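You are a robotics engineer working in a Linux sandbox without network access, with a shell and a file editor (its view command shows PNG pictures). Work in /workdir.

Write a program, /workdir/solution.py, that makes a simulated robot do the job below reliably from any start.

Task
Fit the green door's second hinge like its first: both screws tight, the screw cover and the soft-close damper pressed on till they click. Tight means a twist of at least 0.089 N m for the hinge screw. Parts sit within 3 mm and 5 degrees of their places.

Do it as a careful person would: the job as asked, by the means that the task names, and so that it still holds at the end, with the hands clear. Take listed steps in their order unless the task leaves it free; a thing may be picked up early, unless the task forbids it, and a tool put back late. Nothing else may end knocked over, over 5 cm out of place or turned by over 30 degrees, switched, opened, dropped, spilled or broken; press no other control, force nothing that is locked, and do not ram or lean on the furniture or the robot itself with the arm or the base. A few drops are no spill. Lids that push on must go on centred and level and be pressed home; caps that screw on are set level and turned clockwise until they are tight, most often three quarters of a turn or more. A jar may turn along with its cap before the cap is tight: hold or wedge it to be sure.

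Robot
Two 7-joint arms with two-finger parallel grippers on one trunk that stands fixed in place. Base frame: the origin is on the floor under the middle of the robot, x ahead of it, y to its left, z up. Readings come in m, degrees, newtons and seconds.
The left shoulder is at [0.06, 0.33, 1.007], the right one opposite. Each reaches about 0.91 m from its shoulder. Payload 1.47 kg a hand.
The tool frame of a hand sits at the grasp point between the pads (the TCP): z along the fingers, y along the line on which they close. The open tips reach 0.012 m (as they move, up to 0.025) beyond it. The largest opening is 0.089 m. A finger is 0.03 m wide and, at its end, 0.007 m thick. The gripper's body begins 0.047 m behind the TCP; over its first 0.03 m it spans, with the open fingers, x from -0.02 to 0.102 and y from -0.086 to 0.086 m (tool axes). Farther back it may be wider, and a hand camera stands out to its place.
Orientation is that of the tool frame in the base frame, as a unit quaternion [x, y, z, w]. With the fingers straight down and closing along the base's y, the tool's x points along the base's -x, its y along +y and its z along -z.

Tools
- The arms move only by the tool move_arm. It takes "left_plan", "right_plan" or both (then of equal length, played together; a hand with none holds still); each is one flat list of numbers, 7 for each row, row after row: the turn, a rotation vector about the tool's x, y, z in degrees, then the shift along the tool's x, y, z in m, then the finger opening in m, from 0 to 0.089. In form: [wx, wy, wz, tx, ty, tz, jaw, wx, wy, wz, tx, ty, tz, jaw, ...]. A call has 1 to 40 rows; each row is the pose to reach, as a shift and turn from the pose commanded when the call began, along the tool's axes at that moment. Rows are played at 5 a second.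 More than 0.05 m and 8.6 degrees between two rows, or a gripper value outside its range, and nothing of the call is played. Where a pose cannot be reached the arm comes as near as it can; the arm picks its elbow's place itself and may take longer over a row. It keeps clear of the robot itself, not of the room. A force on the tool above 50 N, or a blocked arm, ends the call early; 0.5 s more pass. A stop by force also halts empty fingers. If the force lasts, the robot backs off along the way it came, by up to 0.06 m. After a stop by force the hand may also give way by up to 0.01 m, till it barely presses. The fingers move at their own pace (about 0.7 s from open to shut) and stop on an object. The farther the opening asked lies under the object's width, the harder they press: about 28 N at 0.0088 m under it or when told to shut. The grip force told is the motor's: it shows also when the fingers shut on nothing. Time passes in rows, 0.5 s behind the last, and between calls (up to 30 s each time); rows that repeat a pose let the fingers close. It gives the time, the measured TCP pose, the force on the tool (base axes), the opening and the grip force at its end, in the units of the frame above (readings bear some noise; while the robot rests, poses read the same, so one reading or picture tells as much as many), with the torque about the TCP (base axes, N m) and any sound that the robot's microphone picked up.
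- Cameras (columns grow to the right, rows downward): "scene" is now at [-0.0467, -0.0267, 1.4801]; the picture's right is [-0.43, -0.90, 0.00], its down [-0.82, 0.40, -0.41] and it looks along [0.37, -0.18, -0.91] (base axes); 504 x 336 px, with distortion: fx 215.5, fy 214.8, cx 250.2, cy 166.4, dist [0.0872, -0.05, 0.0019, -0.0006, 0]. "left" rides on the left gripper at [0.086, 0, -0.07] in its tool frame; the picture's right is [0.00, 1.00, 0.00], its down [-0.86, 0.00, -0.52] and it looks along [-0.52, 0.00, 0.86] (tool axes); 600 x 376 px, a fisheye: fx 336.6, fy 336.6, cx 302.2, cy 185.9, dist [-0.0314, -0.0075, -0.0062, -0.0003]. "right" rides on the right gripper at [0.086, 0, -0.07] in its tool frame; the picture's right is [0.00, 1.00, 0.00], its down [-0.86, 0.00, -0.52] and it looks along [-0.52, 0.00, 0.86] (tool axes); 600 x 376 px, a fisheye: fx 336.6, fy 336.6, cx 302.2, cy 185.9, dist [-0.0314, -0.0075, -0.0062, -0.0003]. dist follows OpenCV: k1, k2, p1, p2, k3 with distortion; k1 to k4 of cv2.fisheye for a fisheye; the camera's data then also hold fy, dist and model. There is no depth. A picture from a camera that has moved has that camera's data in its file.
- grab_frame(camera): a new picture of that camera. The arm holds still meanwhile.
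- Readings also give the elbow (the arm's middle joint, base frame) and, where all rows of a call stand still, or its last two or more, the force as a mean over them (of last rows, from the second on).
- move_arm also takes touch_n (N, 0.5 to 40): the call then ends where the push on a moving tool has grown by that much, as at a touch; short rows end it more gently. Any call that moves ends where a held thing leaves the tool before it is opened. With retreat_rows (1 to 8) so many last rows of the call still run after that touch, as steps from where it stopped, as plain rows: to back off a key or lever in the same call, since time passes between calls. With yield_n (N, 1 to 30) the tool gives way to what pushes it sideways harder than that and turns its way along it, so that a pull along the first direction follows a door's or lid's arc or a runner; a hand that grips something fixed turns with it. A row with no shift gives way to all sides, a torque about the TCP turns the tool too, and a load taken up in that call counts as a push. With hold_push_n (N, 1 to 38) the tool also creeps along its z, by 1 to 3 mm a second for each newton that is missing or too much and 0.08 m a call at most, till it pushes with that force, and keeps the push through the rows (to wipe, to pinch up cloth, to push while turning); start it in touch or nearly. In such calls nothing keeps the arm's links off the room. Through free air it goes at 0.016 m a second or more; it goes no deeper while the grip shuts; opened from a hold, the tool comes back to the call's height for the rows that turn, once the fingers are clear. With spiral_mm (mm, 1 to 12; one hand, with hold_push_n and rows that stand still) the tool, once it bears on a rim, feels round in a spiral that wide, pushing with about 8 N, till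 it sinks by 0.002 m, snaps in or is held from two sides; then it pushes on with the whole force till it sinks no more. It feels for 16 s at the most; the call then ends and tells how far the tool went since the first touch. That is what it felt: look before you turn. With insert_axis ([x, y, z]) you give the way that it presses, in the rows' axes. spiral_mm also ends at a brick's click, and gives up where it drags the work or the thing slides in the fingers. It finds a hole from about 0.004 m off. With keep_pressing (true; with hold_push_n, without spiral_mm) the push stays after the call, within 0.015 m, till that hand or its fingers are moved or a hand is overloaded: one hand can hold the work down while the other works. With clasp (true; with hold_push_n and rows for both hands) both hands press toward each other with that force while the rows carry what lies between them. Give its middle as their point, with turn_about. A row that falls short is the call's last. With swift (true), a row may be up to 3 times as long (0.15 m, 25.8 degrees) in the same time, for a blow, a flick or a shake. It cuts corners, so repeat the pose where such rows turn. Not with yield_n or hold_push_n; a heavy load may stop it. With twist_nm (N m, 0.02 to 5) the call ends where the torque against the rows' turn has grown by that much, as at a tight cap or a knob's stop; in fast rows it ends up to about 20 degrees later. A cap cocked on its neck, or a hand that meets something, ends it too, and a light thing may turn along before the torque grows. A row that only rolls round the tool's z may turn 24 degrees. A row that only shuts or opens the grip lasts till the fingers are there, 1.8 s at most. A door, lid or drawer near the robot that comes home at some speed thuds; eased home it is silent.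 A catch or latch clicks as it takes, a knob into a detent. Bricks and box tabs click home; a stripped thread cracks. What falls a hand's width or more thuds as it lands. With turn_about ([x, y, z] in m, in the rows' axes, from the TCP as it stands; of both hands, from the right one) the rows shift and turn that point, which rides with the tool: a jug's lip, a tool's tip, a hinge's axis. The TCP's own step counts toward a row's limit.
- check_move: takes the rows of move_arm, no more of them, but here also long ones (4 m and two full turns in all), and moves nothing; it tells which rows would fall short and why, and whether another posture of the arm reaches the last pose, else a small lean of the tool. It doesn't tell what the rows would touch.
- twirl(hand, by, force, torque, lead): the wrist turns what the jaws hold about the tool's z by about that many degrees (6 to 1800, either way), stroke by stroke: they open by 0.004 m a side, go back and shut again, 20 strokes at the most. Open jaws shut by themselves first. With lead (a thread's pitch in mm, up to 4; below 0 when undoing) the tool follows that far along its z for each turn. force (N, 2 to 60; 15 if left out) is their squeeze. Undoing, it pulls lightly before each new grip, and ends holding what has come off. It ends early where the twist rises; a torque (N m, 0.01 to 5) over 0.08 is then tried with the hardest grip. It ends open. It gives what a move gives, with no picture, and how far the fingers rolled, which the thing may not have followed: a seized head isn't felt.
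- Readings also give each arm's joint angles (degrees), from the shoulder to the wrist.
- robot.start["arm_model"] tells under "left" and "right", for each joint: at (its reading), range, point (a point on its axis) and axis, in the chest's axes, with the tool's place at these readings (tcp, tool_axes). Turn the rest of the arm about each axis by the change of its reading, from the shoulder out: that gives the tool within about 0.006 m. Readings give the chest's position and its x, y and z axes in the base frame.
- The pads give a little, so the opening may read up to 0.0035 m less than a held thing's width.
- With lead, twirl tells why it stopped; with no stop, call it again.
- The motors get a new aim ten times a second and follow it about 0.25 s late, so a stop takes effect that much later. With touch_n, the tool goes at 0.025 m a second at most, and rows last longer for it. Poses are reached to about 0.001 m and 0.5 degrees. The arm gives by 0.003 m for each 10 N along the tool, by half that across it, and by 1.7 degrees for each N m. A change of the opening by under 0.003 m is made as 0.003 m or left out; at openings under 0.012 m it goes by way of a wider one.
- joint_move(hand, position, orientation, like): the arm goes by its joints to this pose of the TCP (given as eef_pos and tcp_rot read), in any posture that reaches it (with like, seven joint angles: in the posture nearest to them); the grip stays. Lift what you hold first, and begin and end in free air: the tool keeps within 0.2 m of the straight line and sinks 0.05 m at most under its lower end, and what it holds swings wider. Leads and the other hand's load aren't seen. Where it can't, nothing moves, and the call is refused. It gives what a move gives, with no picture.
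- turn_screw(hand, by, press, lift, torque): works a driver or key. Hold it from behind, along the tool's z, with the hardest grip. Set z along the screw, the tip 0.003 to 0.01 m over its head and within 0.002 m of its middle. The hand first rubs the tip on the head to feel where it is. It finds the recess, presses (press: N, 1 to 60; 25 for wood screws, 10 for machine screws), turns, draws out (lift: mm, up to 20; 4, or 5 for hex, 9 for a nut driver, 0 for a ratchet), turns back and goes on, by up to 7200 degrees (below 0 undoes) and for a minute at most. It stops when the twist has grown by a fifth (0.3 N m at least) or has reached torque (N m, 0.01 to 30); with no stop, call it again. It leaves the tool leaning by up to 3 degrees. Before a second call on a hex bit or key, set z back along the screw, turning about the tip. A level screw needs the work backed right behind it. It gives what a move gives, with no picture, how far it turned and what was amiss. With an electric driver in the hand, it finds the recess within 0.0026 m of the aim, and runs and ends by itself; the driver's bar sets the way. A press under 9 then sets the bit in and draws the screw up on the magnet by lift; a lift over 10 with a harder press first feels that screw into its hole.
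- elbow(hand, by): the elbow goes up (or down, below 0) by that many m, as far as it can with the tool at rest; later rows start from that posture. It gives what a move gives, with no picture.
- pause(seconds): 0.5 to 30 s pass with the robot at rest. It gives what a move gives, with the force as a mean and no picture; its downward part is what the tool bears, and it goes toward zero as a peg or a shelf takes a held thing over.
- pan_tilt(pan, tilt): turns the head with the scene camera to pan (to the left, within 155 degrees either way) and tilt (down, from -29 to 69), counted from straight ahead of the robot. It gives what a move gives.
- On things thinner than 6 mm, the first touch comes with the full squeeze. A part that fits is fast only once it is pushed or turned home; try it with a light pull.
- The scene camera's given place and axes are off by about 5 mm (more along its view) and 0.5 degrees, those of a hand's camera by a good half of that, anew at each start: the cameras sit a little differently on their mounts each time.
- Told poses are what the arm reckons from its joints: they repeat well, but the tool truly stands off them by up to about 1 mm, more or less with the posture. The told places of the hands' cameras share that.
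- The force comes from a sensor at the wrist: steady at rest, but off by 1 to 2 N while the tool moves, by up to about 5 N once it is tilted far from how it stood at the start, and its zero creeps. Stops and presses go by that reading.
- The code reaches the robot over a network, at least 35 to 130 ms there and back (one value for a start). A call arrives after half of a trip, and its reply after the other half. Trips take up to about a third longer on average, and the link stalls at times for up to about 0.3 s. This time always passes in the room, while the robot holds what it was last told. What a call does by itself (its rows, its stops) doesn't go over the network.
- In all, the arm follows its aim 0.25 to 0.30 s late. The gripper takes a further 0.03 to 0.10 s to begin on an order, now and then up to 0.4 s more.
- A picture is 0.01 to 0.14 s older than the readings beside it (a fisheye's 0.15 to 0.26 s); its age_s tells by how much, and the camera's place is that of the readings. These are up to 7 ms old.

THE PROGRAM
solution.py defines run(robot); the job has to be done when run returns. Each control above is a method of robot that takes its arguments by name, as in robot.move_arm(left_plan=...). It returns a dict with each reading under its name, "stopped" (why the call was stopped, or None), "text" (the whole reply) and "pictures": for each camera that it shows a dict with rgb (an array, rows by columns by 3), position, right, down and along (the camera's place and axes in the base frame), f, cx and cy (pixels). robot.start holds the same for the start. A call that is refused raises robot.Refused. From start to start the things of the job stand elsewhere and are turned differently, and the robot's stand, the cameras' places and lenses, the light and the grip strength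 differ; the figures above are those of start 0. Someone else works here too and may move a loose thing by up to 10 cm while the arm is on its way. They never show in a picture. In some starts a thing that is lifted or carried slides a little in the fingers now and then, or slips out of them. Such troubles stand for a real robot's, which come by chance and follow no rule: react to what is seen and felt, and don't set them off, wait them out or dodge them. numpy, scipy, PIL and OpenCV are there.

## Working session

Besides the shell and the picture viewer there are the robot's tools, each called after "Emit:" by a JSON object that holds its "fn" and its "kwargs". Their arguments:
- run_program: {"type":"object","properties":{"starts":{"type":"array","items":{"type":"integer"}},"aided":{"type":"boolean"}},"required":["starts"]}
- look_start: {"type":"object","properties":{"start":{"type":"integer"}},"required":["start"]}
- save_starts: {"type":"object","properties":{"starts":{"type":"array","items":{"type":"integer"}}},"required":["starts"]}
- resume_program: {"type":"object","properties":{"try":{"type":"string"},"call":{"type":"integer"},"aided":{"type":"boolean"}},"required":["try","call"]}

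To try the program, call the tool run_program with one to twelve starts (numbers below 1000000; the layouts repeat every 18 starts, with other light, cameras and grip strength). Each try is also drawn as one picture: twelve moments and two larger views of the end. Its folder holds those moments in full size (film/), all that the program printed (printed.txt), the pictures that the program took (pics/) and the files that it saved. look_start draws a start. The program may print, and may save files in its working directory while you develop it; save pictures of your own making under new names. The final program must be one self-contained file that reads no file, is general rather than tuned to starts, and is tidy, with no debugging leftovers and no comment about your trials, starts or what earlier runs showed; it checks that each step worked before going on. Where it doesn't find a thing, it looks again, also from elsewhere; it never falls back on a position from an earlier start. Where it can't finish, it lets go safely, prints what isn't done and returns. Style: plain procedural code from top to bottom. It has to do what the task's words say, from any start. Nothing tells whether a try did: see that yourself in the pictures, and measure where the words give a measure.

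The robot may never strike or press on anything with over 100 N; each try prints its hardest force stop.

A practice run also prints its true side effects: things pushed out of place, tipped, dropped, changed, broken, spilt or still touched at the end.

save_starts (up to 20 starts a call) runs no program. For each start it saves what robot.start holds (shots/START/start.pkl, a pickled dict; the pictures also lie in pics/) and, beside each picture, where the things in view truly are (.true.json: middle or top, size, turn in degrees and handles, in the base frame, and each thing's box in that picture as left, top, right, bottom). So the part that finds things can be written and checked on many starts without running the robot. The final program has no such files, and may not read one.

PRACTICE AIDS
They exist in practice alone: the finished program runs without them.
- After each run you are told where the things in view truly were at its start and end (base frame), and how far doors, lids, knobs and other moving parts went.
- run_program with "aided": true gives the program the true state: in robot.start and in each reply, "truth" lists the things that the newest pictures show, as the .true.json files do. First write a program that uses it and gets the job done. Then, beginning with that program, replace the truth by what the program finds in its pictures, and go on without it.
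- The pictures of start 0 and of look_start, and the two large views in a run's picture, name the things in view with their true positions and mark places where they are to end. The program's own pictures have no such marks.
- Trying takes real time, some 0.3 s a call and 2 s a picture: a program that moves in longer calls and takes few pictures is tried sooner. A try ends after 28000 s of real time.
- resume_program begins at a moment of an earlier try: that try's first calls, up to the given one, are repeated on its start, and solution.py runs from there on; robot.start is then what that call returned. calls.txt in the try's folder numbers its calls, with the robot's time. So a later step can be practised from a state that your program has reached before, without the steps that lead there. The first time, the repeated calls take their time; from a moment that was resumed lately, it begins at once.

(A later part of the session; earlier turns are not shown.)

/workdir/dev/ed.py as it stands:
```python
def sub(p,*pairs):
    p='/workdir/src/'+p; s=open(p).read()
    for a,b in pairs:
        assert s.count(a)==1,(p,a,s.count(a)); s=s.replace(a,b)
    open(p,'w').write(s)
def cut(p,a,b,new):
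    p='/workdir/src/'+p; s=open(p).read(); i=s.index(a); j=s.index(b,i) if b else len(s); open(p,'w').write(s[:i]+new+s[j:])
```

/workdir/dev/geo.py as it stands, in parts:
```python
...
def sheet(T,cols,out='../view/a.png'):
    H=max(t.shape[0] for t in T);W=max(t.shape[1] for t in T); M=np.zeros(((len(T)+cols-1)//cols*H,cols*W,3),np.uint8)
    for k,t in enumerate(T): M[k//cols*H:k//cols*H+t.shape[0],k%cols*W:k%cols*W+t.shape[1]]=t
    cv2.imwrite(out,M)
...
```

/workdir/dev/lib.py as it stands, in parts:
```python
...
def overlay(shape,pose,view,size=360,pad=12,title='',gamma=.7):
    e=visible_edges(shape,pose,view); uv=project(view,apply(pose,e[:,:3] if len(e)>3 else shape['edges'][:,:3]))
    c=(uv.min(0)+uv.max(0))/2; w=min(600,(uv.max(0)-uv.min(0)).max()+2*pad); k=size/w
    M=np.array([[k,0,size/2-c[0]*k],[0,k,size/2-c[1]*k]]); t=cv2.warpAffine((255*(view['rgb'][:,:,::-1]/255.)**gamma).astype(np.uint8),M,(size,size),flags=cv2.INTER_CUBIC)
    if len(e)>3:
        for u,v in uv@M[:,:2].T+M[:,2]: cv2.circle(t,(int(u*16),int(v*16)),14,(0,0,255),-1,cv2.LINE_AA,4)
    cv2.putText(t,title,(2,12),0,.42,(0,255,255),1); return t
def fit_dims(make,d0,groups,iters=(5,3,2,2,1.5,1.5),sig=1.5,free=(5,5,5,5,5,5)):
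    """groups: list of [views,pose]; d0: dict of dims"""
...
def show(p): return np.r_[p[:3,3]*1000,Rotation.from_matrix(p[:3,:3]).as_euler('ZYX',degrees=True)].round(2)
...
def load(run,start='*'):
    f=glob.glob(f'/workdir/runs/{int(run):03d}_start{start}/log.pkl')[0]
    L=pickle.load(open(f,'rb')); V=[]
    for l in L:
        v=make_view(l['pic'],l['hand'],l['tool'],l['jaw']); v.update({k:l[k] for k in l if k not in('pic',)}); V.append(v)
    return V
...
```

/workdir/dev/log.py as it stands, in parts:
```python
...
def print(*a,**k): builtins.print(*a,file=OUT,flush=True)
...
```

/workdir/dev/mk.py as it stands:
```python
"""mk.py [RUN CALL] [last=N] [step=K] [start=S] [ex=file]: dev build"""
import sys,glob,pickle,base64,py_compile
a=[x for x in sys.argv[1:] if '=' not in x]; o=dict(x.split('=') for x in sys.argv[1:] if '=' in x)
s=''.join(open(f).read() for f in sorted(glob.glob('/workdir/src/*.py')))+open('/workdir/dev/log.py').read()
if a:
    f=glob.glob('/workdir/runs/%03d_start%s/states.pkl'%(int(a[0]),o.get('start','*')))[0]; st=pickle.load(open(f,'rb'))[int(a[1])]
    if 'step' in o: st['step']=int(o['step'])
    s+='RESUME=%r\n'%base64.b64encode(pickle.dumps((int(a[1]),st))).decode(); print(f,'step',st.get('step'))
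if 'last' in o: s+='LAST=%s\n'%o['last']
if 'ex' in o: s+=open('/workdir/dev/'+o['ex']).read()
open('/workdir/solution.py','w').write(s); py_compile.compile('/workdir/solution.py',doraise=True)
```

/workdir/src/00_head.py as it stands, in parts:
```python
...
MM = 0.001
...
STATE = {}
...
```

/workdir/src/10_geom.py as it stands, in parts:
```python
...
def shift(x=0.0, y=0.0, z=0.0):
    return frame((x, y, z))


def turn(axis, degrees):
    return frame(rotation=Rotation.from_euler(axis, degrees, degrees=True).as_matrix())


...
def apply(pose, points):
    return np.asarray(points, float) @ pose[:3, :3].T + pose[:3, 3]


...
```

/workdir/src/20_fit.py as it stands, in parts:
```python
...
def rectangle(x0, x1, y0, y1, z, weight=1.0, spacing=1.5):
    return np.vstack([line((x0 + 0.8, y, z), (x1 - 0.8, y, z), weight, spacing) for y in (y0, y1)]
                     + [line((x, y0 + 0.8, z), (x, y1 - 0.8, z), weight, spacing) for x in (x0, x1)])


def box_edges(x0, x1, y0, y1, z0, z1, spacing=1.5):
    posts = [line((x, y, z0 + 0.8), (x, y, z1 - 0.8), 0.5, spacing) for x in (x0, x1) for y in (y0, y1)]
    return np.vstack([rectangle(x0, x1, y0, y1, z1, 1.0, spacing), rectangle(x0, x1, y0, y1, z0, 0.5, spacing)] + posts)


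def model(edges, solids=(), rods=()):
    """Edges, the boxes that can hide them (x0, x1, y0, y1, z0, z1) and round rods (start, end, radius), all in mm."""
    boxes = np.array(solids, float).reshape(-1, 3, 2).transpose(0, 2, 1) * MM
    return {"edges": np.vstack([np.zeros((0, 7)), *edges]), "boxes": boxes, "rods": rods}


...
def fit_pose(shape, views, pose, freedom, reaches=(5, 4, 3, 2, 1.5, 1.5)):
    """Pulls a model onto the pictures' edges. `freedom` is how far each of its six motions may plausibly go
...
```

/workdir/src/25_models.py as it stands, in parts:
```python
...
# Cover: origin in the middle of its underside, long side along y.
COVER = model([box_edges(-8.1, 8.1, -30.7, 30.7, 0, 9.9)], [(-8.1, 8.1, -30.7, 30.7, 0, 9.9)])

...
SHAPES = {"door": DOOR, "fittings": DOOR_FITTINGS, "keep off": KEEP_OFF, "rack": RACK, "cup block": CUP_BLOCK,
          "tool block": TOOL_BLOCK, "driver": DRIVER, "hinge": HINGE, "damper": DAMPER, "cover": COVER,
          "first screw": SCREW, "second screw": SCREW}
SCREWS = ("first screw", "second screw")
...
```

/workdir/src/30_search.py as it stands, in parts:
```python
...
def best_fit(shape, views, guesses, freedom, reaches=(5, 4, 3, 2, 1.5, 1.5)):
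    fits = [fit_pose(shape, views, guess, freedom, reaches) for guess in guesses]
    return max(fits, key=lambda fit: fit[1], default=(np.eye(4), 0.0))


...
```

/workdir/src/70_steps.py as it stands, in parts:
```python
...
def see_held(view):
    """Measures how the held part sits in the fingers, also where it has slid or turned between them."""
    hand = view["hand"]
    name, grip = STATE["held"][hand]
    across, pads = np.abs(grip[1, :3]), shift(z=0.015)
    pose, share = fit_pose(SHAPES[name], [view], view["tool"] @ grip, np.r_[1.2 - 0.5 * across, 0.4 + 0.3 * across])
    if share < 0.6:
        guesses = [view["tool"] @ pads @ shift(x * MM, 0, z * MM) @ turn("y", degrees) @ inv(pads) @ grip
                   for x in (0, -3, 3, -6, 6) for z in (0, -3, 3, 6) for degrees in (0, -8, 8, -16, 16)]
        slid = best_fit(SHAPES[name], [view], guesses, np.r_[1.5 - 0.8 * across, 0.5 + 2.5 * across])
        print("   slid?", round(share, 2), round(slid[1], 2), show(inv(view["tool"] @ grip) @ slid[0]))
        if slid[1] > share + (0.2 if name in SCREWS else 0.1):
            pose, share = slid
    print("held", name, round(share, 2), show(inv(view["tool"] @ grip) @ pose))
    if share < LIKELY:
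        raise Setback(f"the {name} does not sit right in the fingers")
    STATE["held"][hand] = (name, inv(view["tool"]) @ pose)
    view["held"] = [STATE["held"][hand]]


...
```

```bash
cd /workdir/dev && cat > r6.py <<'E'
from lib import *
import builtins
T=[]
for run,s in ((36,0),(36,1),(35,0),(37,0)):
    try: V=load(run,s)
    except Exception as e: print(e); continue
    for v in V:
        h=v['state']['held'].get(v['hand'])
        if h and h[0]=='cover':
            STATE.update(v['state']); v['held']=[h]
            grip=h[1]; across=np.abs(grip[1,:3])
            pose,share=fit_pose(COVER,[v],v['tool']@grip,np.r_[1.2 - 0.5 * across, 0.4 + 0.3 * across])
            tr=[t for t in v['truth'] or [] if 'cover' in t['name']]
            print(run,s,v['call'],round(share,2),show(inv(v['tool']@grip)@pose),show(pose),[(np.round(np.array(t['centre'])*1000,1),t.get('tilt'),t.get('yaw'),t.get('size')) for t in tr])
            T.append(overlay(COVER,pose,v,size=500,title='%d %d %d'%(run,s,v['call'])))
sheet(T[:6],3)
E
python3 r6.py; grep -n "def sheet" -A8 geo.py
```

```text
36 0 192 0.58 [0.24 0.   0.08 0.06 0.38 0.06] [404.24 -54.54 792.84   0.41   0.38  -0.06] [(array([404., -54., 798.]), 0, -90.0, [0.062, 0.017, 0.01])]
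36 0 203 0.31 [ 0.83 -0.   -0.69  0.06  0.09  0.05] [404.36 -54.4  793.53  -0.12   0.04   0.1 ] [(array([401., -54., 805.]), 1, -90.0, [0.062, 0.017, 0.01])]
36 0 213 0.49 [0.11 0.   1.31 0.   0.21 0.01] [403.68 -55.33 794.     0.02   0.17   0.02] [(array([407., -55., 803.]), 2, -90.0, [0.062, 0.017, 0.01])]
36 0 224 0.65 [0.21 0.   0.32 0.02 0.13 0.01] [404.01 -55.01 793.37   0.06   0.1   -0.2 ] [(array([406., -55., 802.]), 6, -90.0, [0.062, 0.017, 0.01])]
36 0 235 0.65 [ 0.05  0.    0.08  0.   -0.03 -0.  ] [403.79 -54.79 793.23  -0.02  -0.13   0.15] [(array([406., -55., 802.]), 6, -90.0, [0.062, 0.017, 0.01])]
36 0 246 0.64 [ 0.05  0.    0.06  0.01 -0.04  0.  ] [404.53 -54.22 793.32  -0.01  -0.14   0.04] [(array([407., -54., 802.]), 6, -90.0, [0.062, 0.017, 0.01])]
36 0 284 0.57 [ 0.2   0.   -0.02  0.03  0.3   0.03] [404.29 -54.1  793.64   0.14   0.07   0.03] [(array([404., -54., 798.]), 1, -90.0, [0.062, 0.017, 0.01])]
36 0 295 0.34 [ 1.03 -0.   -0.86 -0.04  0.1  -0.04] [404.61 -54.6  792.72  -0.01   0.29   0.  ] [(array([402., -55., 805.]), 4, -90.0, [0.062, 0.017, 0.01])]
36 0 306 0.55 [-0.16  0.    0.51  0.06  0.24  0.04] [403.92 -55.01 793.44  -0.09   0.27  -0.28] [(array([406., -55., 802.]), 2, -90.0, [0.062, 0.017, 0.01])]
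36 0 317 0.7 [0.2  0.   0.26 0.02 0.07 0.  ] [403.92 -55.14 793.67   0.09   0.28  -0.06] [(array([406., -55., 801.]), 4, -90.0, [0.062, 0.017, 0.01])]
36 0 328 0.71 [ 0.1   0.    0.12 -0.02 -0.02 -0.02] [403.99 -54.75 792.4    0.3    0.12  -0.1 ] [(array([406., -55., 801.]), 4, -90.0, [0.062, 0.017, 0.01])]
36 0 339 0.7 [ 0.01  0.    0.    0.01 -0.02 -0.  ] [403.61 -54.09 793.85  -0.02   0.16   0.04] [(array([405., -54., 802.]), 4, -90.0, [0.062, 0.017, 0.01])]
36 0 378 0.52 [ 0.22 -0.   -0.46 -0.16  0.03 -0.17] [404.47 -54.2  792.69  -0.16   0.15  -0.17] [(array([403., -54., 797.]), 1, -91.0, [0.062, 0.017, 0.01])]
36 0 389 0.32 [ 0.72 -0.   -0.65  0.08  0.07  0.07] [404.55 -54.85 792.6    0.22   0.11  -0.02] [(array([402., -55., 804.]), 2, -90.0, [0.062, 0.017, 0.01])]
36 0 400 0.43 [-0.13  0.    1.05  0.12  0.1   0.13] [404.41 -54.73 794.41   0.2    0.11   0.28] [(array([408., -55., 803.]), 1, -90.0, [0.062, 0.017, 0.01])]
36 0 411 0.64 [0.38 0.   0.55 0.07 0.17 0.05] [404.4  -54.78 793.46  -0.07  -0.01   0.18] [(array([406., -54., 801.]), 5, -90.0, [0.062, 0.017, 0.01])]
36 0 422 0.64 [ 0.17  0.    0.23  0.02 -0.    0.01] [403.73 -54.77 793.6    0.17   0.08  -0.06] [(array([405., -55., 801.]), 5, -90.0, [0.062, 0.017, 0.01])]
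36 0 433 0.64 [ 0.07  0.    0.11 -0.01 -0.04 -0.02] [404.1  -54.53 793.29   0.06  -0.13   0.05] [(array([406., -54., 801.]), 5, -90.0, [0.062, 0.017, 0.01])]
36 0 470 0.59 [0.34 0.   0.16 0.07 0.39 0.06] [404.21 -54.5  792.82   0.3    0.74   0.06] [(array([404., -54., 798.]), 1, -90.0, [0.062, 0.017, 0.01])]
36 0 481 0.32 [ 1.26 -0.   -1.07 -0.04  0.13 -0.03] [404.93 -54.39 791.75   0.14   0.03  -0.2 ] [(array([402., -54., 804.]), 6, -90.0, [0.062, 0.017, 0.01])]
36 0 492 0.69 [0.2  0.   0.29 0.02 0.21 0.01] [404.07 -54.65 794.25   0.33   0.3   -0.15] [(array([406., -55., 802.]), 4, -90.0, [0.062, 0.017, 0.01])]
36 0 503 0.69 [ 0.08  0.    0.12  0.01  0.04 -0.  ] [404.34 -54.28 793.04  -0.01   0.09  -0.23] [(array([406., -54., 801.]), 5, -90.0, [0.062, 0.017, 0.01])]
36 0 514 0.67 [-0.01  0.    0.01  0.02 -0.04  0.  ] [403.46 -55.2  793.54  -0.08  -0.01   0.01] [(array([405., -55., 801.]), 5, -90.0, [0.062, 0.017, 0.01])]
36 0 525 0.69 [0.07 0.   0.09 0.01 0.05 0.  ] [404.38 -54.51 793.48   0.38  -0.07  -0.04] [(array([406., -54., 801.]), 5, -90.0, [0.062, 0.017, 0.01])]
36 0 563 0.57 [0.24 0.   0.07 0.02 0.32 0.01] [404.29 -54.59 792.93   0.36   0.43  -0.22] [(array([404., -54., 798.]), 0, -90.0, [0.062, 0.017, 0.01])]
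36 0 574 0.35 [ 1.13 -0.   -0.96  0.04  0.11  0.04] [404.55 -54.85 792.44   0.14  -0.15   0.14] [(array([402., -55., 804.]), 2, -90.0, [0.062, 0.017, 0.01])]
36 0 585 0.57 [-0.25  0.    0.48  0.03  0.19  0.02] [404.03 -54.76 793.29   0.4    0.08  -0.09] [(array([406., -54., 801.]), 2, -90.0, [0.062, 0.017, 0.01])]
36 0 596 0.71 [0.18 0.   0.2  0.   0.05 0.  ] [404.4  -54.77 793.35  -0.06  -0.15  -0.17] [(array([406., -55., 801.]), 5, -90.0, [0.062, 0.017, 0.01])]
36 0 607 0.73 [ 0.06  0.    0.07 -0.01  0.04 -0.  ] [404.03 -54.93 793.45   0.27   0.06  -0.32] [(array([406., -55., 801.]), 5, -90.0, [0.062, 0.017, 0.01])]
36 0 618 0.72 [-0.03 -0.   -0.02  0.01 -0.06  0.01] [403.83 -54.96 792.41  -0.03  -0.06   0.17] [(array([406., -55., 801.]), 5, -90.0, [0.062, 0.017, 0.01])]
36 1 301 0.55 [ 0.26 -0.    0.01 -0.04 -0.08  0.03] [ 454.   -105.04  793.37  179.5    -0.19    0.15] [(array([ 454., -105.,  799.]), 1, -90.0, [0.062, 0.017, 0.01])]
35 0 177 0.62 [0.33 0.   0.3  0.07 0.48 0.07] [404.41 -54.69 788.56   0.18   0.25  -0.16] [(array([404., -54., 794.]), 1, -90.0, [0.062, 0.017, 0.01])]
35 0 181 0.68 [-0.3  -0.   -0.09  0.03  0.39  0.03] [423.55 -55.09 765.71   0.22   0.55  -0.13] [(array([423., -55., 771.]), 1, -90.0, [0.062, 0.017, 0.01])]
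35 0 185 0.62 [0.39 0.   0.72 0.1  0.43 0.1 ] [424.23 -55.26 764.32   0.17   0.35   0.29] [(array([424., -55., 769.]), 1, -90.0, [0.062, 0.017, 0.01])]
37 0 209 0.56 [0.19 0.   0.14 0.09 0.47 0.09] [424.13 -55.67 765.4   -0.25   0.36   0.43] [(array([424., -56., 770.]), 0, -90.0, [0.062, 0.017, 0.01])]
43:def sheet(T,cols,out='../view/a.png'):
44-    H=max(t.shape[0] for t in T);W=max(t.shape[1] for t in T); M=np.zeros(((len(T)+cols-1)//cols*H,cols*W,3),np.uint8)
45-    for k,t in enumerate(T): M[k//cols*H:k//cols*H+t.shape[0],k%cols*W:k%cols*W+t.shape[1]]=t
46-    cv2.imwrite(out,M)
47-def dots(l):
48-    g=l['cam']['rgb'].astype(np.float32).mean(2); bg=cv2.morphologyEx(cv2.GaussianBlur(g,(0,0),.7),cv2.MORPH_CLOSE,cv2.getStructuringElement(2,(21,21)))
49-    d=1-g/np.maximum(bg,1); lab,n=ndi.label((d>.55)&(bg>40)); out=[]
50-    for k,s in enumerate(ndi.find_objects(lab)):
51-        m=lab==k+1
```

View /workdir/view/a.png

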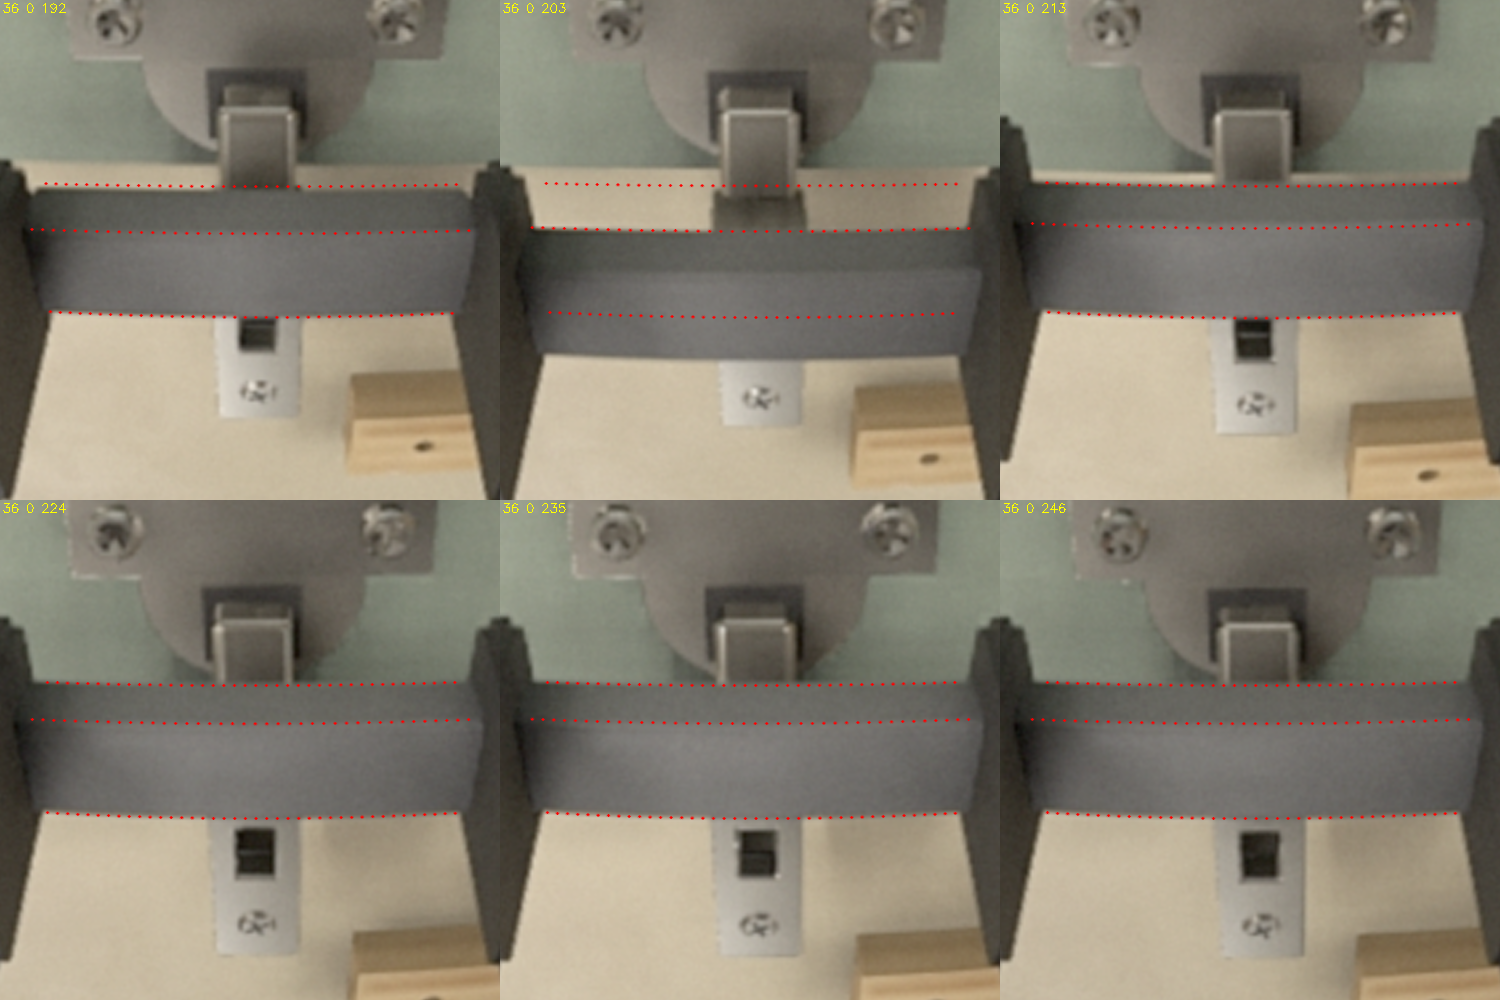

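```bash
cd /workdir/dev && cat > r7.py <<'E'
from lib import *
def make(w=8.1,l=30.7,top=9.9,low=0.,wl=8.1): return model([rectangle(-w,w,-l,l,top),rectangle(-wl,wl,-l,l,low,.5)],[(-7.8,7.8,-30.4,30.4,0.5,9.6)])
T=[]
for run,s in ((36,0),(36,1)):
    V=load(run,s); groups=[]
    for i,v in enumerate(V):
        h=v['state']['held'].get(v['hand'])
        if h and h[0]=='cover' and 'cover' in V[i-1]['state']['things'] and not V[i-1]['state']['held']:
            STATE.update(V[i-1]['state']); vs=[V[i-2],V[i-1]]
            pose,share=fit_pose(COVER,vs,STATE['things']['cover'],(3,3,.001,.01,.01,3))
            print(run,s,v['call'],share,show(pose),STATE['bench'],[t['centre'] for t in V[i-1]['truth'] if 'cover' in t['name']])
            groups.append([vs,pose]); T+=[overlay(COVER,pose,u,size=500) for u in vs]
    STATE['things']={}
    fit_dims(make,dict(w=8.1,l=30.7,top=9.9,low=0.,wl=8.1),groups,free=(3,3,.001,.01,.01,3))
    fit_dims(make,dict(w=8.1,l=30.7,top=9.9,low=0.,wl=8.1),groups,free=(3,3,1,.01,.01,3))
sheet(T[:2]+T[-2:],2)
E
python3 r7.py
```

```text
36 0 192 0.6868487910797255 [274.05 -58.39 739.71 102.38   0.23  -0.  ] 0.7395652430914953 [[0.274, -0.059, 0.745]]
36 0 284 0.6708067182558369 [278.89 -11.71 740.29 120.84   0.5   -0.14] 0.7395652430914953 [[0.279, -0.012, 0.745]]
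36 0 378 0.7281279287147305 [277.87 -12.55 740.38 119.57   0.41  -0.04] 0.7395652430914953 [[0.278, -0.013, 0.745]]
36 0 470 0.6789124268076498 [279.47 -12.78 739.93 121.6    0.5   -0.06] 0.7395652430914953 [[0.28, -0.013, 0.745]]
36 0 563 0.713507510244013 [277.63 -10.98 740.21 120.92   0.36  -0.01] 0.7395652430914953 [[0.278, -0.011, 0.745]]
{'w': 8.26, 'l': 30.74, 'top': 10.15, 'low': 1.53, 'wl': 8.4} med 0.1767218522583025
{'w': 8.25, 'l': 30.74, 'top': 9.6, 'low': 1.05, 'wl': 8.44} med 0.17191737292559037
36 1 301 0.6154274472463358 [326.52  11.9  739.57 159.89  -0.22   0.01] 0.7394856967607967 [[0.326, 0.012, 0.745]]
{'w': 8.24, 'l': 30.84, 'top': 10.34, 'low': 0.62, 'wl': 7.7} med 0.10865040333702859
{'w': 8.24, 'l': 30.8, 'top': 9.75, 'low': 0.17, 'wl': 7.77} med 0.11526837351794907
```

View /workdir/view/a.png

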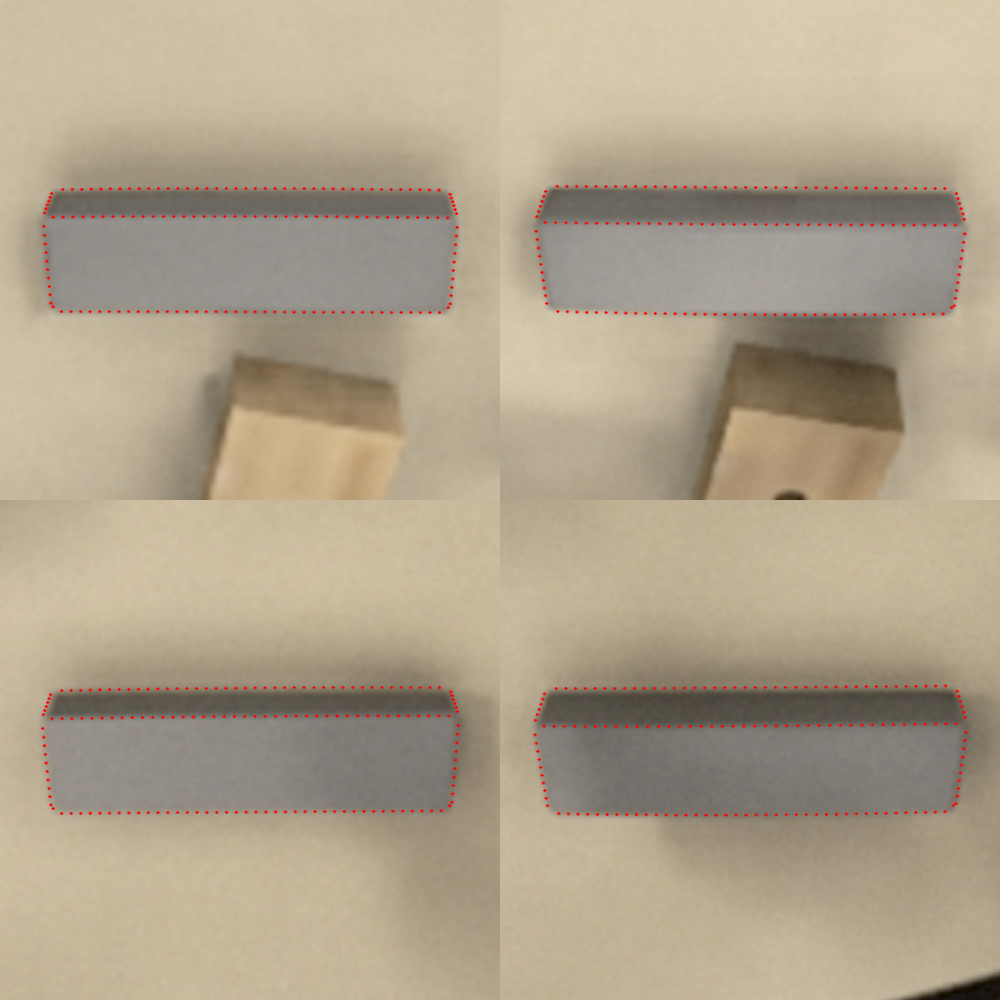

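```bash
cd /workdir/dev && cat > r8.py <<'E'
from lib import *
import lib
for dims in ((8.1,30.7,9.9,0),(8.25,30.75,10,1.0),(8.25,30.75,10,1.4),(8.25,30.75,9.8,1.2)):
    w,l,top,low=dims
    C=model([box_edges(-w,w,-l,l,low,top)],[(-w,w,-l,l,0,top)]); SHAPES['cover']=C; print(dims)
    for run,s,calls in ((36,0,(192,284,378,203,295)),(36,1,(301,)),(35,0,(177,))):
        V={v['call']:v for v in load(run,s)}
        for c in calls:
            v=V[c]; STATE.update(v['state']); h=v['held']=[STATE['held'][v['hand']]]; grip=h[0][1]
            across, pads = np.abs(grip[1, :3]), shift(z=0.015)
            pose,share=fit_pose(C,[v],v['tool']@grip,np.r_[1.2 - 0.5 * across, 0.4 + 0.3 * across])
            guesses = [v["tool"] @ pads @ shift(x * MM, 0, z * MM) @ turn("y", degrees) @ inv(pads) @ grip for x in (0, -3, 3, -6, 6) for z in (0, -3, 3, 6) for degrees in (0, -8, 8, -16, 16)]
            slid = best_fit(C, [v], guesses, np.r_[1.5 - 0.8 * across, 0.5 + 2.5 * across])
            tr=[t for t in v['truth'] or [] if 'cover' in t['name']][0]
            print(run,s,c,round(share,2),(apply(pose,[0,0,.005])-tr['centre']).round(4)*1000,show(pose)[4],'|',round(slid[1],2),(apply(slid[0],[0,0,.005])-tr['centre']).round(4)*1000,show(slid[0])[4],tr['tilt'])
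E
python3 r8.py
```

```text
(8.1, 30.7, 9.9, 0)
36 0 192 0.58 [ 0.3 -0.5 -0.2] 0.38 | 0.74 [-2.9 -0.6 -3.2] 3.23 0
36 0 284 0.57 [ 0.3 -0.1  0.6] 0.07 | 0.73 [-2.8 -0.1 -2.4] 2.79 1
36 0 378 0.52 [ 1.5 -0.2  0.7] 0.15 | 0.67 [-2.6 -0.2 -3.2] 2.97 1
36 0 203 0.31 [ 3.4 -0.4 -6.5] 0.04 | 0.73 [-3.1 -0.4 -4.2] 5.92 1
36 0 295 0.34 [ 2.6  0.4 -7.3] 0.29 | 0.76 [-2.6  0.4 -3.5] 7.49 4
36 1 301 0.55 [ 0.  -0.  -0.6] -0.19 | 0.68 [-2.9  0.  -3.3] -2.09 1
35 0 177 0.62 [ 0.4 -0.7 -0.4] 0.25 | 0.77 [-2.8 -0.7 -3.5] 2.99 1
(8.25, 30.75, 10, 1.0)
36 0 192 0.74 [ 0.  -0.5 -0.6] 0.16 | 0.75 [-0.2 -0.5 -0.8] 0.52 0
36 0 284 0.73 [ 0.  -0.1  0.2] -0.14 | 0.74 [-0.8 -0.1 -0.6] 0.7 1
36 0 378 0.67 [ 1.2 -0.2  0.2] 0.02 | 0.69 [ 0.1 -0.2 -0.8] 0.71 1
36 0 203 0.32 [ 3.3 -0.4 -6.5] 0.05 | 0.73 [-0.5 -0.4 -1.9] 2.97 1
36 0 295 0.34 [ 2.6  0.4 -7.2] 0.31 | 0.77 [-0.8  0.4 -2.1] 5.15 4
36 1 301 0.69 [-0.1 -0.  -0.9] 0.09 | 0.7 [-0.8 -0.  -1.6] -0.13 1
35 0 177 0.77 [ 0.1 -0.7 -0.9] -0.06 | 0.78 [-1.  -0.7 -2. ] 0.9 1
(8.25, 30.75, 10, 1.4)
36 0 192 0.74 [ 0.6 -0.5 -0. ] 0.09 | 0.74 [ 0.7 -0.5  0. ] 0.13 0
36 0 284 0.73 [ 0.6 -0.1  0.7] -0.2 | 0.73 [ 1.4 -0.1  1.5] -0.75 1
36 0 378 0.69 [ 1.6 -0.2  0.6] 0.08 | 0.69 [ 1.6 -0.2  0.6] -0.02 1
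36 0 203 0.32 [ 3.3 -0.4 -6.4] 0.03 | 0.72 [ 0.  -0.4 -1.5] 2.36 1
36 0 295 0.35 [ 2.6  0.4 -7.2] 0.31 | 0.76 [ 0.5  0.4 -0.9] 3.87 4
36 1 301 0.66 [ 0.5 -0.  -0.4] -0.01 | 0.68 [ 1.7 -0.   0.7] 1.42 1
35 0 177 0.78 [ 0.4 -0.7 -0.6] -0.12 | 0.78 [ 0.4 -0.7 -0.6] -0.04 1
(8.25, 30.75, 9.8, 1.2)
36 0 192 0.74 [ 0.6 -0.5  0.1] 0.11 | 0.74 [ 1.4 -0.5  0.9] -0.44 0
36 0 284 0.73 [ 0.6 -0.1  0.9] -0.18 | 0.73 [ 1.4 -0.1  1.7] -0.72 1
36 0 378 0.68 [ 1.6 -0.2  0.7] 0.09 | 0.69 [ 2.5 -0.2  1.7] -0.98 1
36 0 203 0.32 [ 3.2 -0.4 -6.4] 0.02 | 0.71 [-0.1 -0.4 -1.3] 2.43 1
36 0 295 0.35 [ 2.5  0.4 -7.2] 0.3 | 0.76 [ 0.4  0.4 -0.8] 3.92 4
36 1 301 0.66 [ 0.4 -0.  -0.3] -0.02 | 0.68 [ 1.5 -0.   0.8] 1.18 1
35 0 177 0.78 [ 0.4 -0.7 -0.5] -0.11 | 0.78 [ 0.4 -0.7 -0.5] 0.0 1
```

```bash
cd /workdir/dev && python3 - <<'E'
from ed import *
sub('25_models.py',("COVER = model([box_edges(-8.1, 8.1, -30.7, 30.7, 0, 9.9)], [(-8.1, 8.1, -30.7, 30.7, 0, 9.9)])","COVER = model([box_edges(-8.25, 8.25, -30.75, 30.75, 1.2, 10)], [(-8.25, 8.25, -30.75, 30.75, 0, 10)])"))
sub('70_steps.py',("if slid[1] > share + (0.2 if name in SCREWS else 0.1):","if slid[1] > share + 0.18:"))
E
cd .. && python3 dev/mk.py
```

```text
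(no output)
```

Emit:
{"fn": "run_program", "kwargs": {"starts": [0,1,2,3,4,5,6,7,8,9,10,11], "aided": true}}

```text
start 0: the program ran to its end; ended at 512 s after 212 calls; force stops 0; side effects: none; picture: runs/038_start0/film.png
truly, at the start (base frame, m): loose cup hinge middle [0.297, -0.238, 0.752], turned -15.0 degrees; hinge screw middle [0.351, -0.068, 0.743], turned -113.0 degrees; hinge screw middle [0.357, -0.134, 0.743], turned -34.0 degrees; hinge screw cover middle [0.274, -0.059, 0.745], turned 12.0 degrees; soft-close damper middle [0.282, 0.062, 0.751], turned 137.0 degrees; electric cross screwdriver middle [0.469, -0.235, 0.899], turned -91.0 degrees; way bar (green end pushed in: it drives in; red: o middle [0.464, -0.235, 0.848], slid to 0.005 (shut -0.005, open 0.005); electric cross screwdriver shaft middle [0.47, -0.235, 0.795], turned to 0.0 degrees (shut 0.0, open 360.0); tool block middle [0.47, -0.235, 0.775], turned -91.0 degrees; hinge leaflet middle [0.709, -0.015, 0.873], turned -90.0 degrees; handover label middle [0.433, 0.335, 0.8], turned -90.0 degrees; label feeder middle [0.473, 0.335, 0.77], turned -90.0 degrees
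truly, at the end (base frame, m): loose cup hinge middle [0.388, -0.055, 0.767], turned -90.0 degrees; hinge screw cover middle [0.424, -0.055, 0.769], turned -90.0 degrees; soft-close damper middle [0.38, -0.055, 0.785], turned -90.0 degrees; handover box right front ear middle [0.277, 0.508, 0.741], turned to -0.0 degrees (shut 90.0, open 0.0); handover box front wall middle [0.276, 0.61, 0.741], turned to 0.0 degrees (shut 90.0, open 0.0); handover box right outer wall middle [0.357, 0.497, 0.741], turned to -0.0 degrees (shut 90.0, open 0.0); handover box right wall top middle [0.357, 0.464, 0.741], turned to -0.0 degrees (shut 90.0, open 0.0); handover box right inner wall middle [0.357, 0.432, 0.741], turned to -0.0 degrees (shut 90.0, open 0.0); handover box middle [0.357, 0.61, 0.741], turned -90.0 degrees; handover label middle [0.433, 0.335, 0.8], turned -90.0 degrees; handover box right back ear middle [0.437, 0.508, 0.741], turned to 0.0 degrees (shut 90.0, open 0.0); electric cross screwdriver middle [0.472, -0.238, 0.899], turned -91.0 degrees; handover box left front ear middle [0.277, 0.712, 0.741], turned to -0.0 degrees (shut 90.0, open 0.0); handover box back wall middle [0.438, 0.61, 0.741], turned to -0.0 degrees (shut 90.0, open 0.0); handover box left outer wall middle [0.357, 0.723, 0.741], turned to -0.0 degrees (shut 90.0, open 0.0); way bar (green end pushed in: it drives in; red: o middle [0.466, -0.237, 0.849], slid to 0.005 (shut -0.005, open 0.005)
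truly, parts that move: way bar (green end pushed in: it drives in; red: o slides from -5 (shut) to 5 (open) mm: 5 at the start, 5 to 5 on the way, 5 at the end; electric cross screwdriver shaft turns from 0 (shut) to 360 (open) degrees: 0 at the start, -2854.9 to 0 on the way, -2854.9 at the end; handover box right front ear turns from 90 (shut) to 0 (open) degrees: -0 at the start, -0 to -0 on the way, -0 at the end; handover box front wall turns from 90 (shut) to 0 (open) degrees: 0 at the start, 0 to 0 on the way, 0 at the end; handover box right outer wall turns from 90 (shut) to 0 (open) degrees: -0 at the start, -0 to -0 on the way, -0 at the end; handover box right wall top turns from 90 (shut) to 0 (open) degrees: -0 at the start, -0 to -0 on the way, -0 at the end; handover box right inner wall turns from 90 (shut) to 0 (open) degrees: -0 at the start, -0 to -0 on the way, -0 at the end; handover box right back ear turns from 90 (shut) to 0 (open) degrees: 0 at the start, 0 to 0 on the way, 0 at the end
Done: the hinge is fitted.
== end at call 212 t 511.7

start 1: the program ran to its end; ended at 510 s after 209 calls; force stops 0; side effects: none; picture: runs/038_start1/film.png
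truly, at the start (base frame, m): loose cup hinge middle [0.447, -0.25, 0.761], turned 17.0 degrees; hinge screw middle [0.306, -0.186, 0.743], turned -160.0 degrees; hinge screw middle [0.363, -0.047, 0.743], turned 157.0 degrees; hinge screw cover middle [0.326, 0.012, 0.745], turned -110.0 degrees; soft-close damper middle [0.38, -0.102, 0.751], turned 79.0 degrees; electric cross screwdriver middle [0.545, -0.268, 0.899], turned -100.0 degrees; handover label middle [0.483, 0.285, 0.8], turned -90.0 degrees; way bar (green end pushed in: it drives in; red: o middle [0.54, -0.268, 0.848], slid to 0.005 (shut -0.005, open 0.005); label feeder middle [0.523, 0.285, 0.77], turned -90.0 degrees; electric cross screwdriver shaft middle [0.545, -0.269, 0.795], turned to 0.0 degrees (shut 0.0, open 360.0); tool block middle [0.546, -0.269, 0.775], turned -100.0 degrees; hinge leaflet middle [0.759, -0.065, 0.873], turned -90.0 degrees; handover box right inner wall middle [0.407, 0.382, 0.741], turned to -0.0 degrees (shut 90.0, open 0.0); handover box right wall top middle [0.407, 0.414, 0.741], turned to -0.0 degrees (shut 90.0, open 0.0); handover box right outer wall middle [0.407, 0.447, 0.741], turned to -0.0 degrees (shut 90.0, open 0.0)
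truly, at the end (base frame, m): loose cup hinge middle [0.438, -0.105, 0.767], turned -91.0 degrees; hinge screw middle [0.474, -0.128, 0.76], turned 175.0 degrees; hinge screw middle [0.474, -0.082, 0.76], turned 174.0 degrees; hinge screw cover middle [0.474, -0.105, 0.769], turned -91.0 degrees; soft-close damper middle [0.43, -0.105, 0.785], turned -91.0 degrees; handover box front wall middle [0.326, 0.56, 0.741], turned to 0.0 degrees (shut 90.0, open 0.0); handover box right front ear middle [0.327, 0.458, 0.741], turned to -0.0 degrees (shut 90.0, open 0.0); handover box left front ear middle [0.327, 0.662, 0.741], turned to -0.0 degrees (shut 90.0, open 0.0); handover box middle [0.407, 0.56, 0.741], turned -90.0 degrees; handover box right outer wall middle [0.407, 0.447, 0.741], turned to -0.0 degrees (shut 90.0, open 0.0); handover box right wall top middle [0.407, 0.414, 0.741], turned to -0.0 degrees (shut 90.0, open 0.0); handover box right inner wall middle [0.407, 0.382, 0.741], turned to -0.0 degrees (shut 90.0, open 0.0); handover box left outer wall middle [0.407, 0.673, 0.741], turned to -0.0 degrees (shut 90.0, open 0.0); handover box back wall middle [0.488, 0.56, 0.741], turned to -0.0 degrees (shut 90.0, open 0.0); electric cross screwdriver middle [0.544, -0.268, 0.899], turned -100.0 degrees; handover box left wall top middle [0.407, 0.706, 0.741], turned to -0.0 degrees (shut 90.0, open 0.0)
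truly, parts that move: way bar (green end pushed in: it drives in; red: o slides from -5 (shut) to 5 (open) mm: 5 at the start, 5 to 5 on the way, 5 at the end; electric cross screwdriver shaft turns from 0 (shut) to 360 (open) degrees: 0 at the start, -2893.7 to 0 on the way, -2893.7 at the end; handover box right inner wall turns from 90 (shut) to 0 (open) degrees: -0 at the start, -0 to -0 on the way, -0 at the end; handover box right wall top turns from 90 (shut) to 0 (open) degrees: -0 at the start, -0 to -0 on the way, -0 at the end; handover box right outer wall turns from 90 (shut) to 0 (open) degrees: -0 at the start, -0 to -0 on the way, -0 at the end; handover box front wall turns from 90 (shut) to 0 (open) degrees: 0 at the start, 0 to 0 on the way, 0 at the end; handover box right front ear turns from 90 (shut) to 0 (open) degrees: -0 at the start, -0 to -0 on the way, -0 at the end; handover box left front ear turns from 90 (shut) to 0 (open) degrees: -0 at the start, -0 to -0 on the way, -0 at the end
Done: the hinge is fitted.
== end at call 209 t 509.6

start 2: the program ran to its end; ended at 539 s after 220 calls; force stops 0; side effects: none; picture: runs/038_start2/film.png
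truly, at the start (base frame, m): loose cup hinge middle [0.263, -0.186, 0.752], turned -2.0 degrees; hinge screw middle [0.334, 0.18, 0.744], turned 178.0 degrees; hinge screw middle [0.347, -0.109, 0.743], turned -160.0 degrees; hinge screw cover middle [0.349, -0.03, 0.745], turned 92.0 degrees; soft-close damper middle [0.27, 0.022, 0.751], turned -144.0 degrees; electric cross screwdriver middle [0.552, -0.181, 0.899], turned -91.0 degrees; way bar (green end pushed in: it drives in; red: o middle [0.547, -0.181, 0.848], slid to 0.005 (shut -0.005, open 0.005); electric cross screwdriver shaft middle [0.552, -0.181, 0.795], turned to 0.0 degrees (shut 0.0, open 360.0); tool block middle [0.553, -0.181, 0.775], turned -91.0 degrees; handover label middle [0.433, 0.385, 0.8], turned -90.0 degrees; label feeder middle [0.474, 0.385, 0.77], turned -90.0 degrees; hinge leaflet middle [0.709, 0.035, 0.873], turned -90.0 degrees
truly, at the end (base frame, m): loose cup hinge middle [0.388, -0.005, 0.767], turned -91.0 degrees; hinge screw cover middle [0.424, -0.006, 0.77], turned -91.0 degrees; soft-close damper middle [0.38, -0.005, 0.785], turned -91.0 degrees; handover box right front ear middle [0.278, 0.558, 0.741], turned to -0.0 degrees (shut 90.0, open 0.0); handover box right wall top middle [0.357, 0.514, 0.741], turned to -0.0 degrees (shut 90.0, open 0.0); handover box right outer wall middle [0.357, 0.547, 0.741], turned to -0.0 degrees (shut 90.0, open 0.0); handover box right inner wall middle [0.357, 0.482, 0.741], turned to -0.0 degrees (shut 90.0, open 0.0); handover label middle [0.433, 0.385, 0.8], turned -90.0 degrees; handover box front wall middle [0.276, 0.66, 0.741], turned to 0.0 degrees (shut 90.0, open 0.0); handover box middle [0.357, 0.66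, 0.741], turned -90.0 degrees; handover box right back ear middle [0.437, 0.557, 0.741], turned to 0.0 degrees (shut 90.0, open 0.0); label feeder middle [0.474, 0.385, 0.77], turned -90.0 degrees; handover box back wall middle [0.438, 0.66, 0.741], turned to -0.0 degrees (shut 90.0, open 0.0); handover box left front ear middle [0.278, 0.762, 0.741], turned to -0.0 degrees (shut 90.0, open 0.0); handover box right lid wing middle [0.518, 0.566, 0.741], turned to 0.0 degrees (shut 90.0, open 0.0)
truly, parts that move: way bar (green end pushed in: it drives in; red: o slides from -5 (shut) to 5 (open) mm: 5 at the start, 5 to 5 on the way, 5 at the end; electric cross screwdriver shaft turns from 0 (shut) to 360 (open) degrees: 0 at the start, -2748.7 to 0 on the way, -2746.4 at the end; handover box right front ear turns from 90 (shut) to 0 (open) degrees: -0 at the start, -0 to -0 on the way, -0 at the end; handover box right wall top turns from 90 (shut) to 0 (open) degrees: -0 at the start, -0 to -0 on the way, -0 at the end; handover box right outer wall turns from 90 (shut) to 0 (open) degrees: -0 at the start, -0 to -0 on the way, -0 at the end; handover box right inner wall turns from 90 (shut) to 0 (open) degrees: -0 at the start, -0 to -0 on the way, -0 at the end; handover box front wall turns from 90 (shut) to 0 (open) degrees: 0 at the start, 0 to 0 on the way, 0 at the end; handover box right back ear turns from 90 (shut) to 0 (open) degrees: 0 at the start, 0 to 0 on the way, 0 at the end
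Done: the hinge is fitted.
== end at call 220 t 539.3

start 3: the program ran to its end; ended at 575 s after 243 calls; force stops 0; side effects: none; picture: runs/038_start3/film.png
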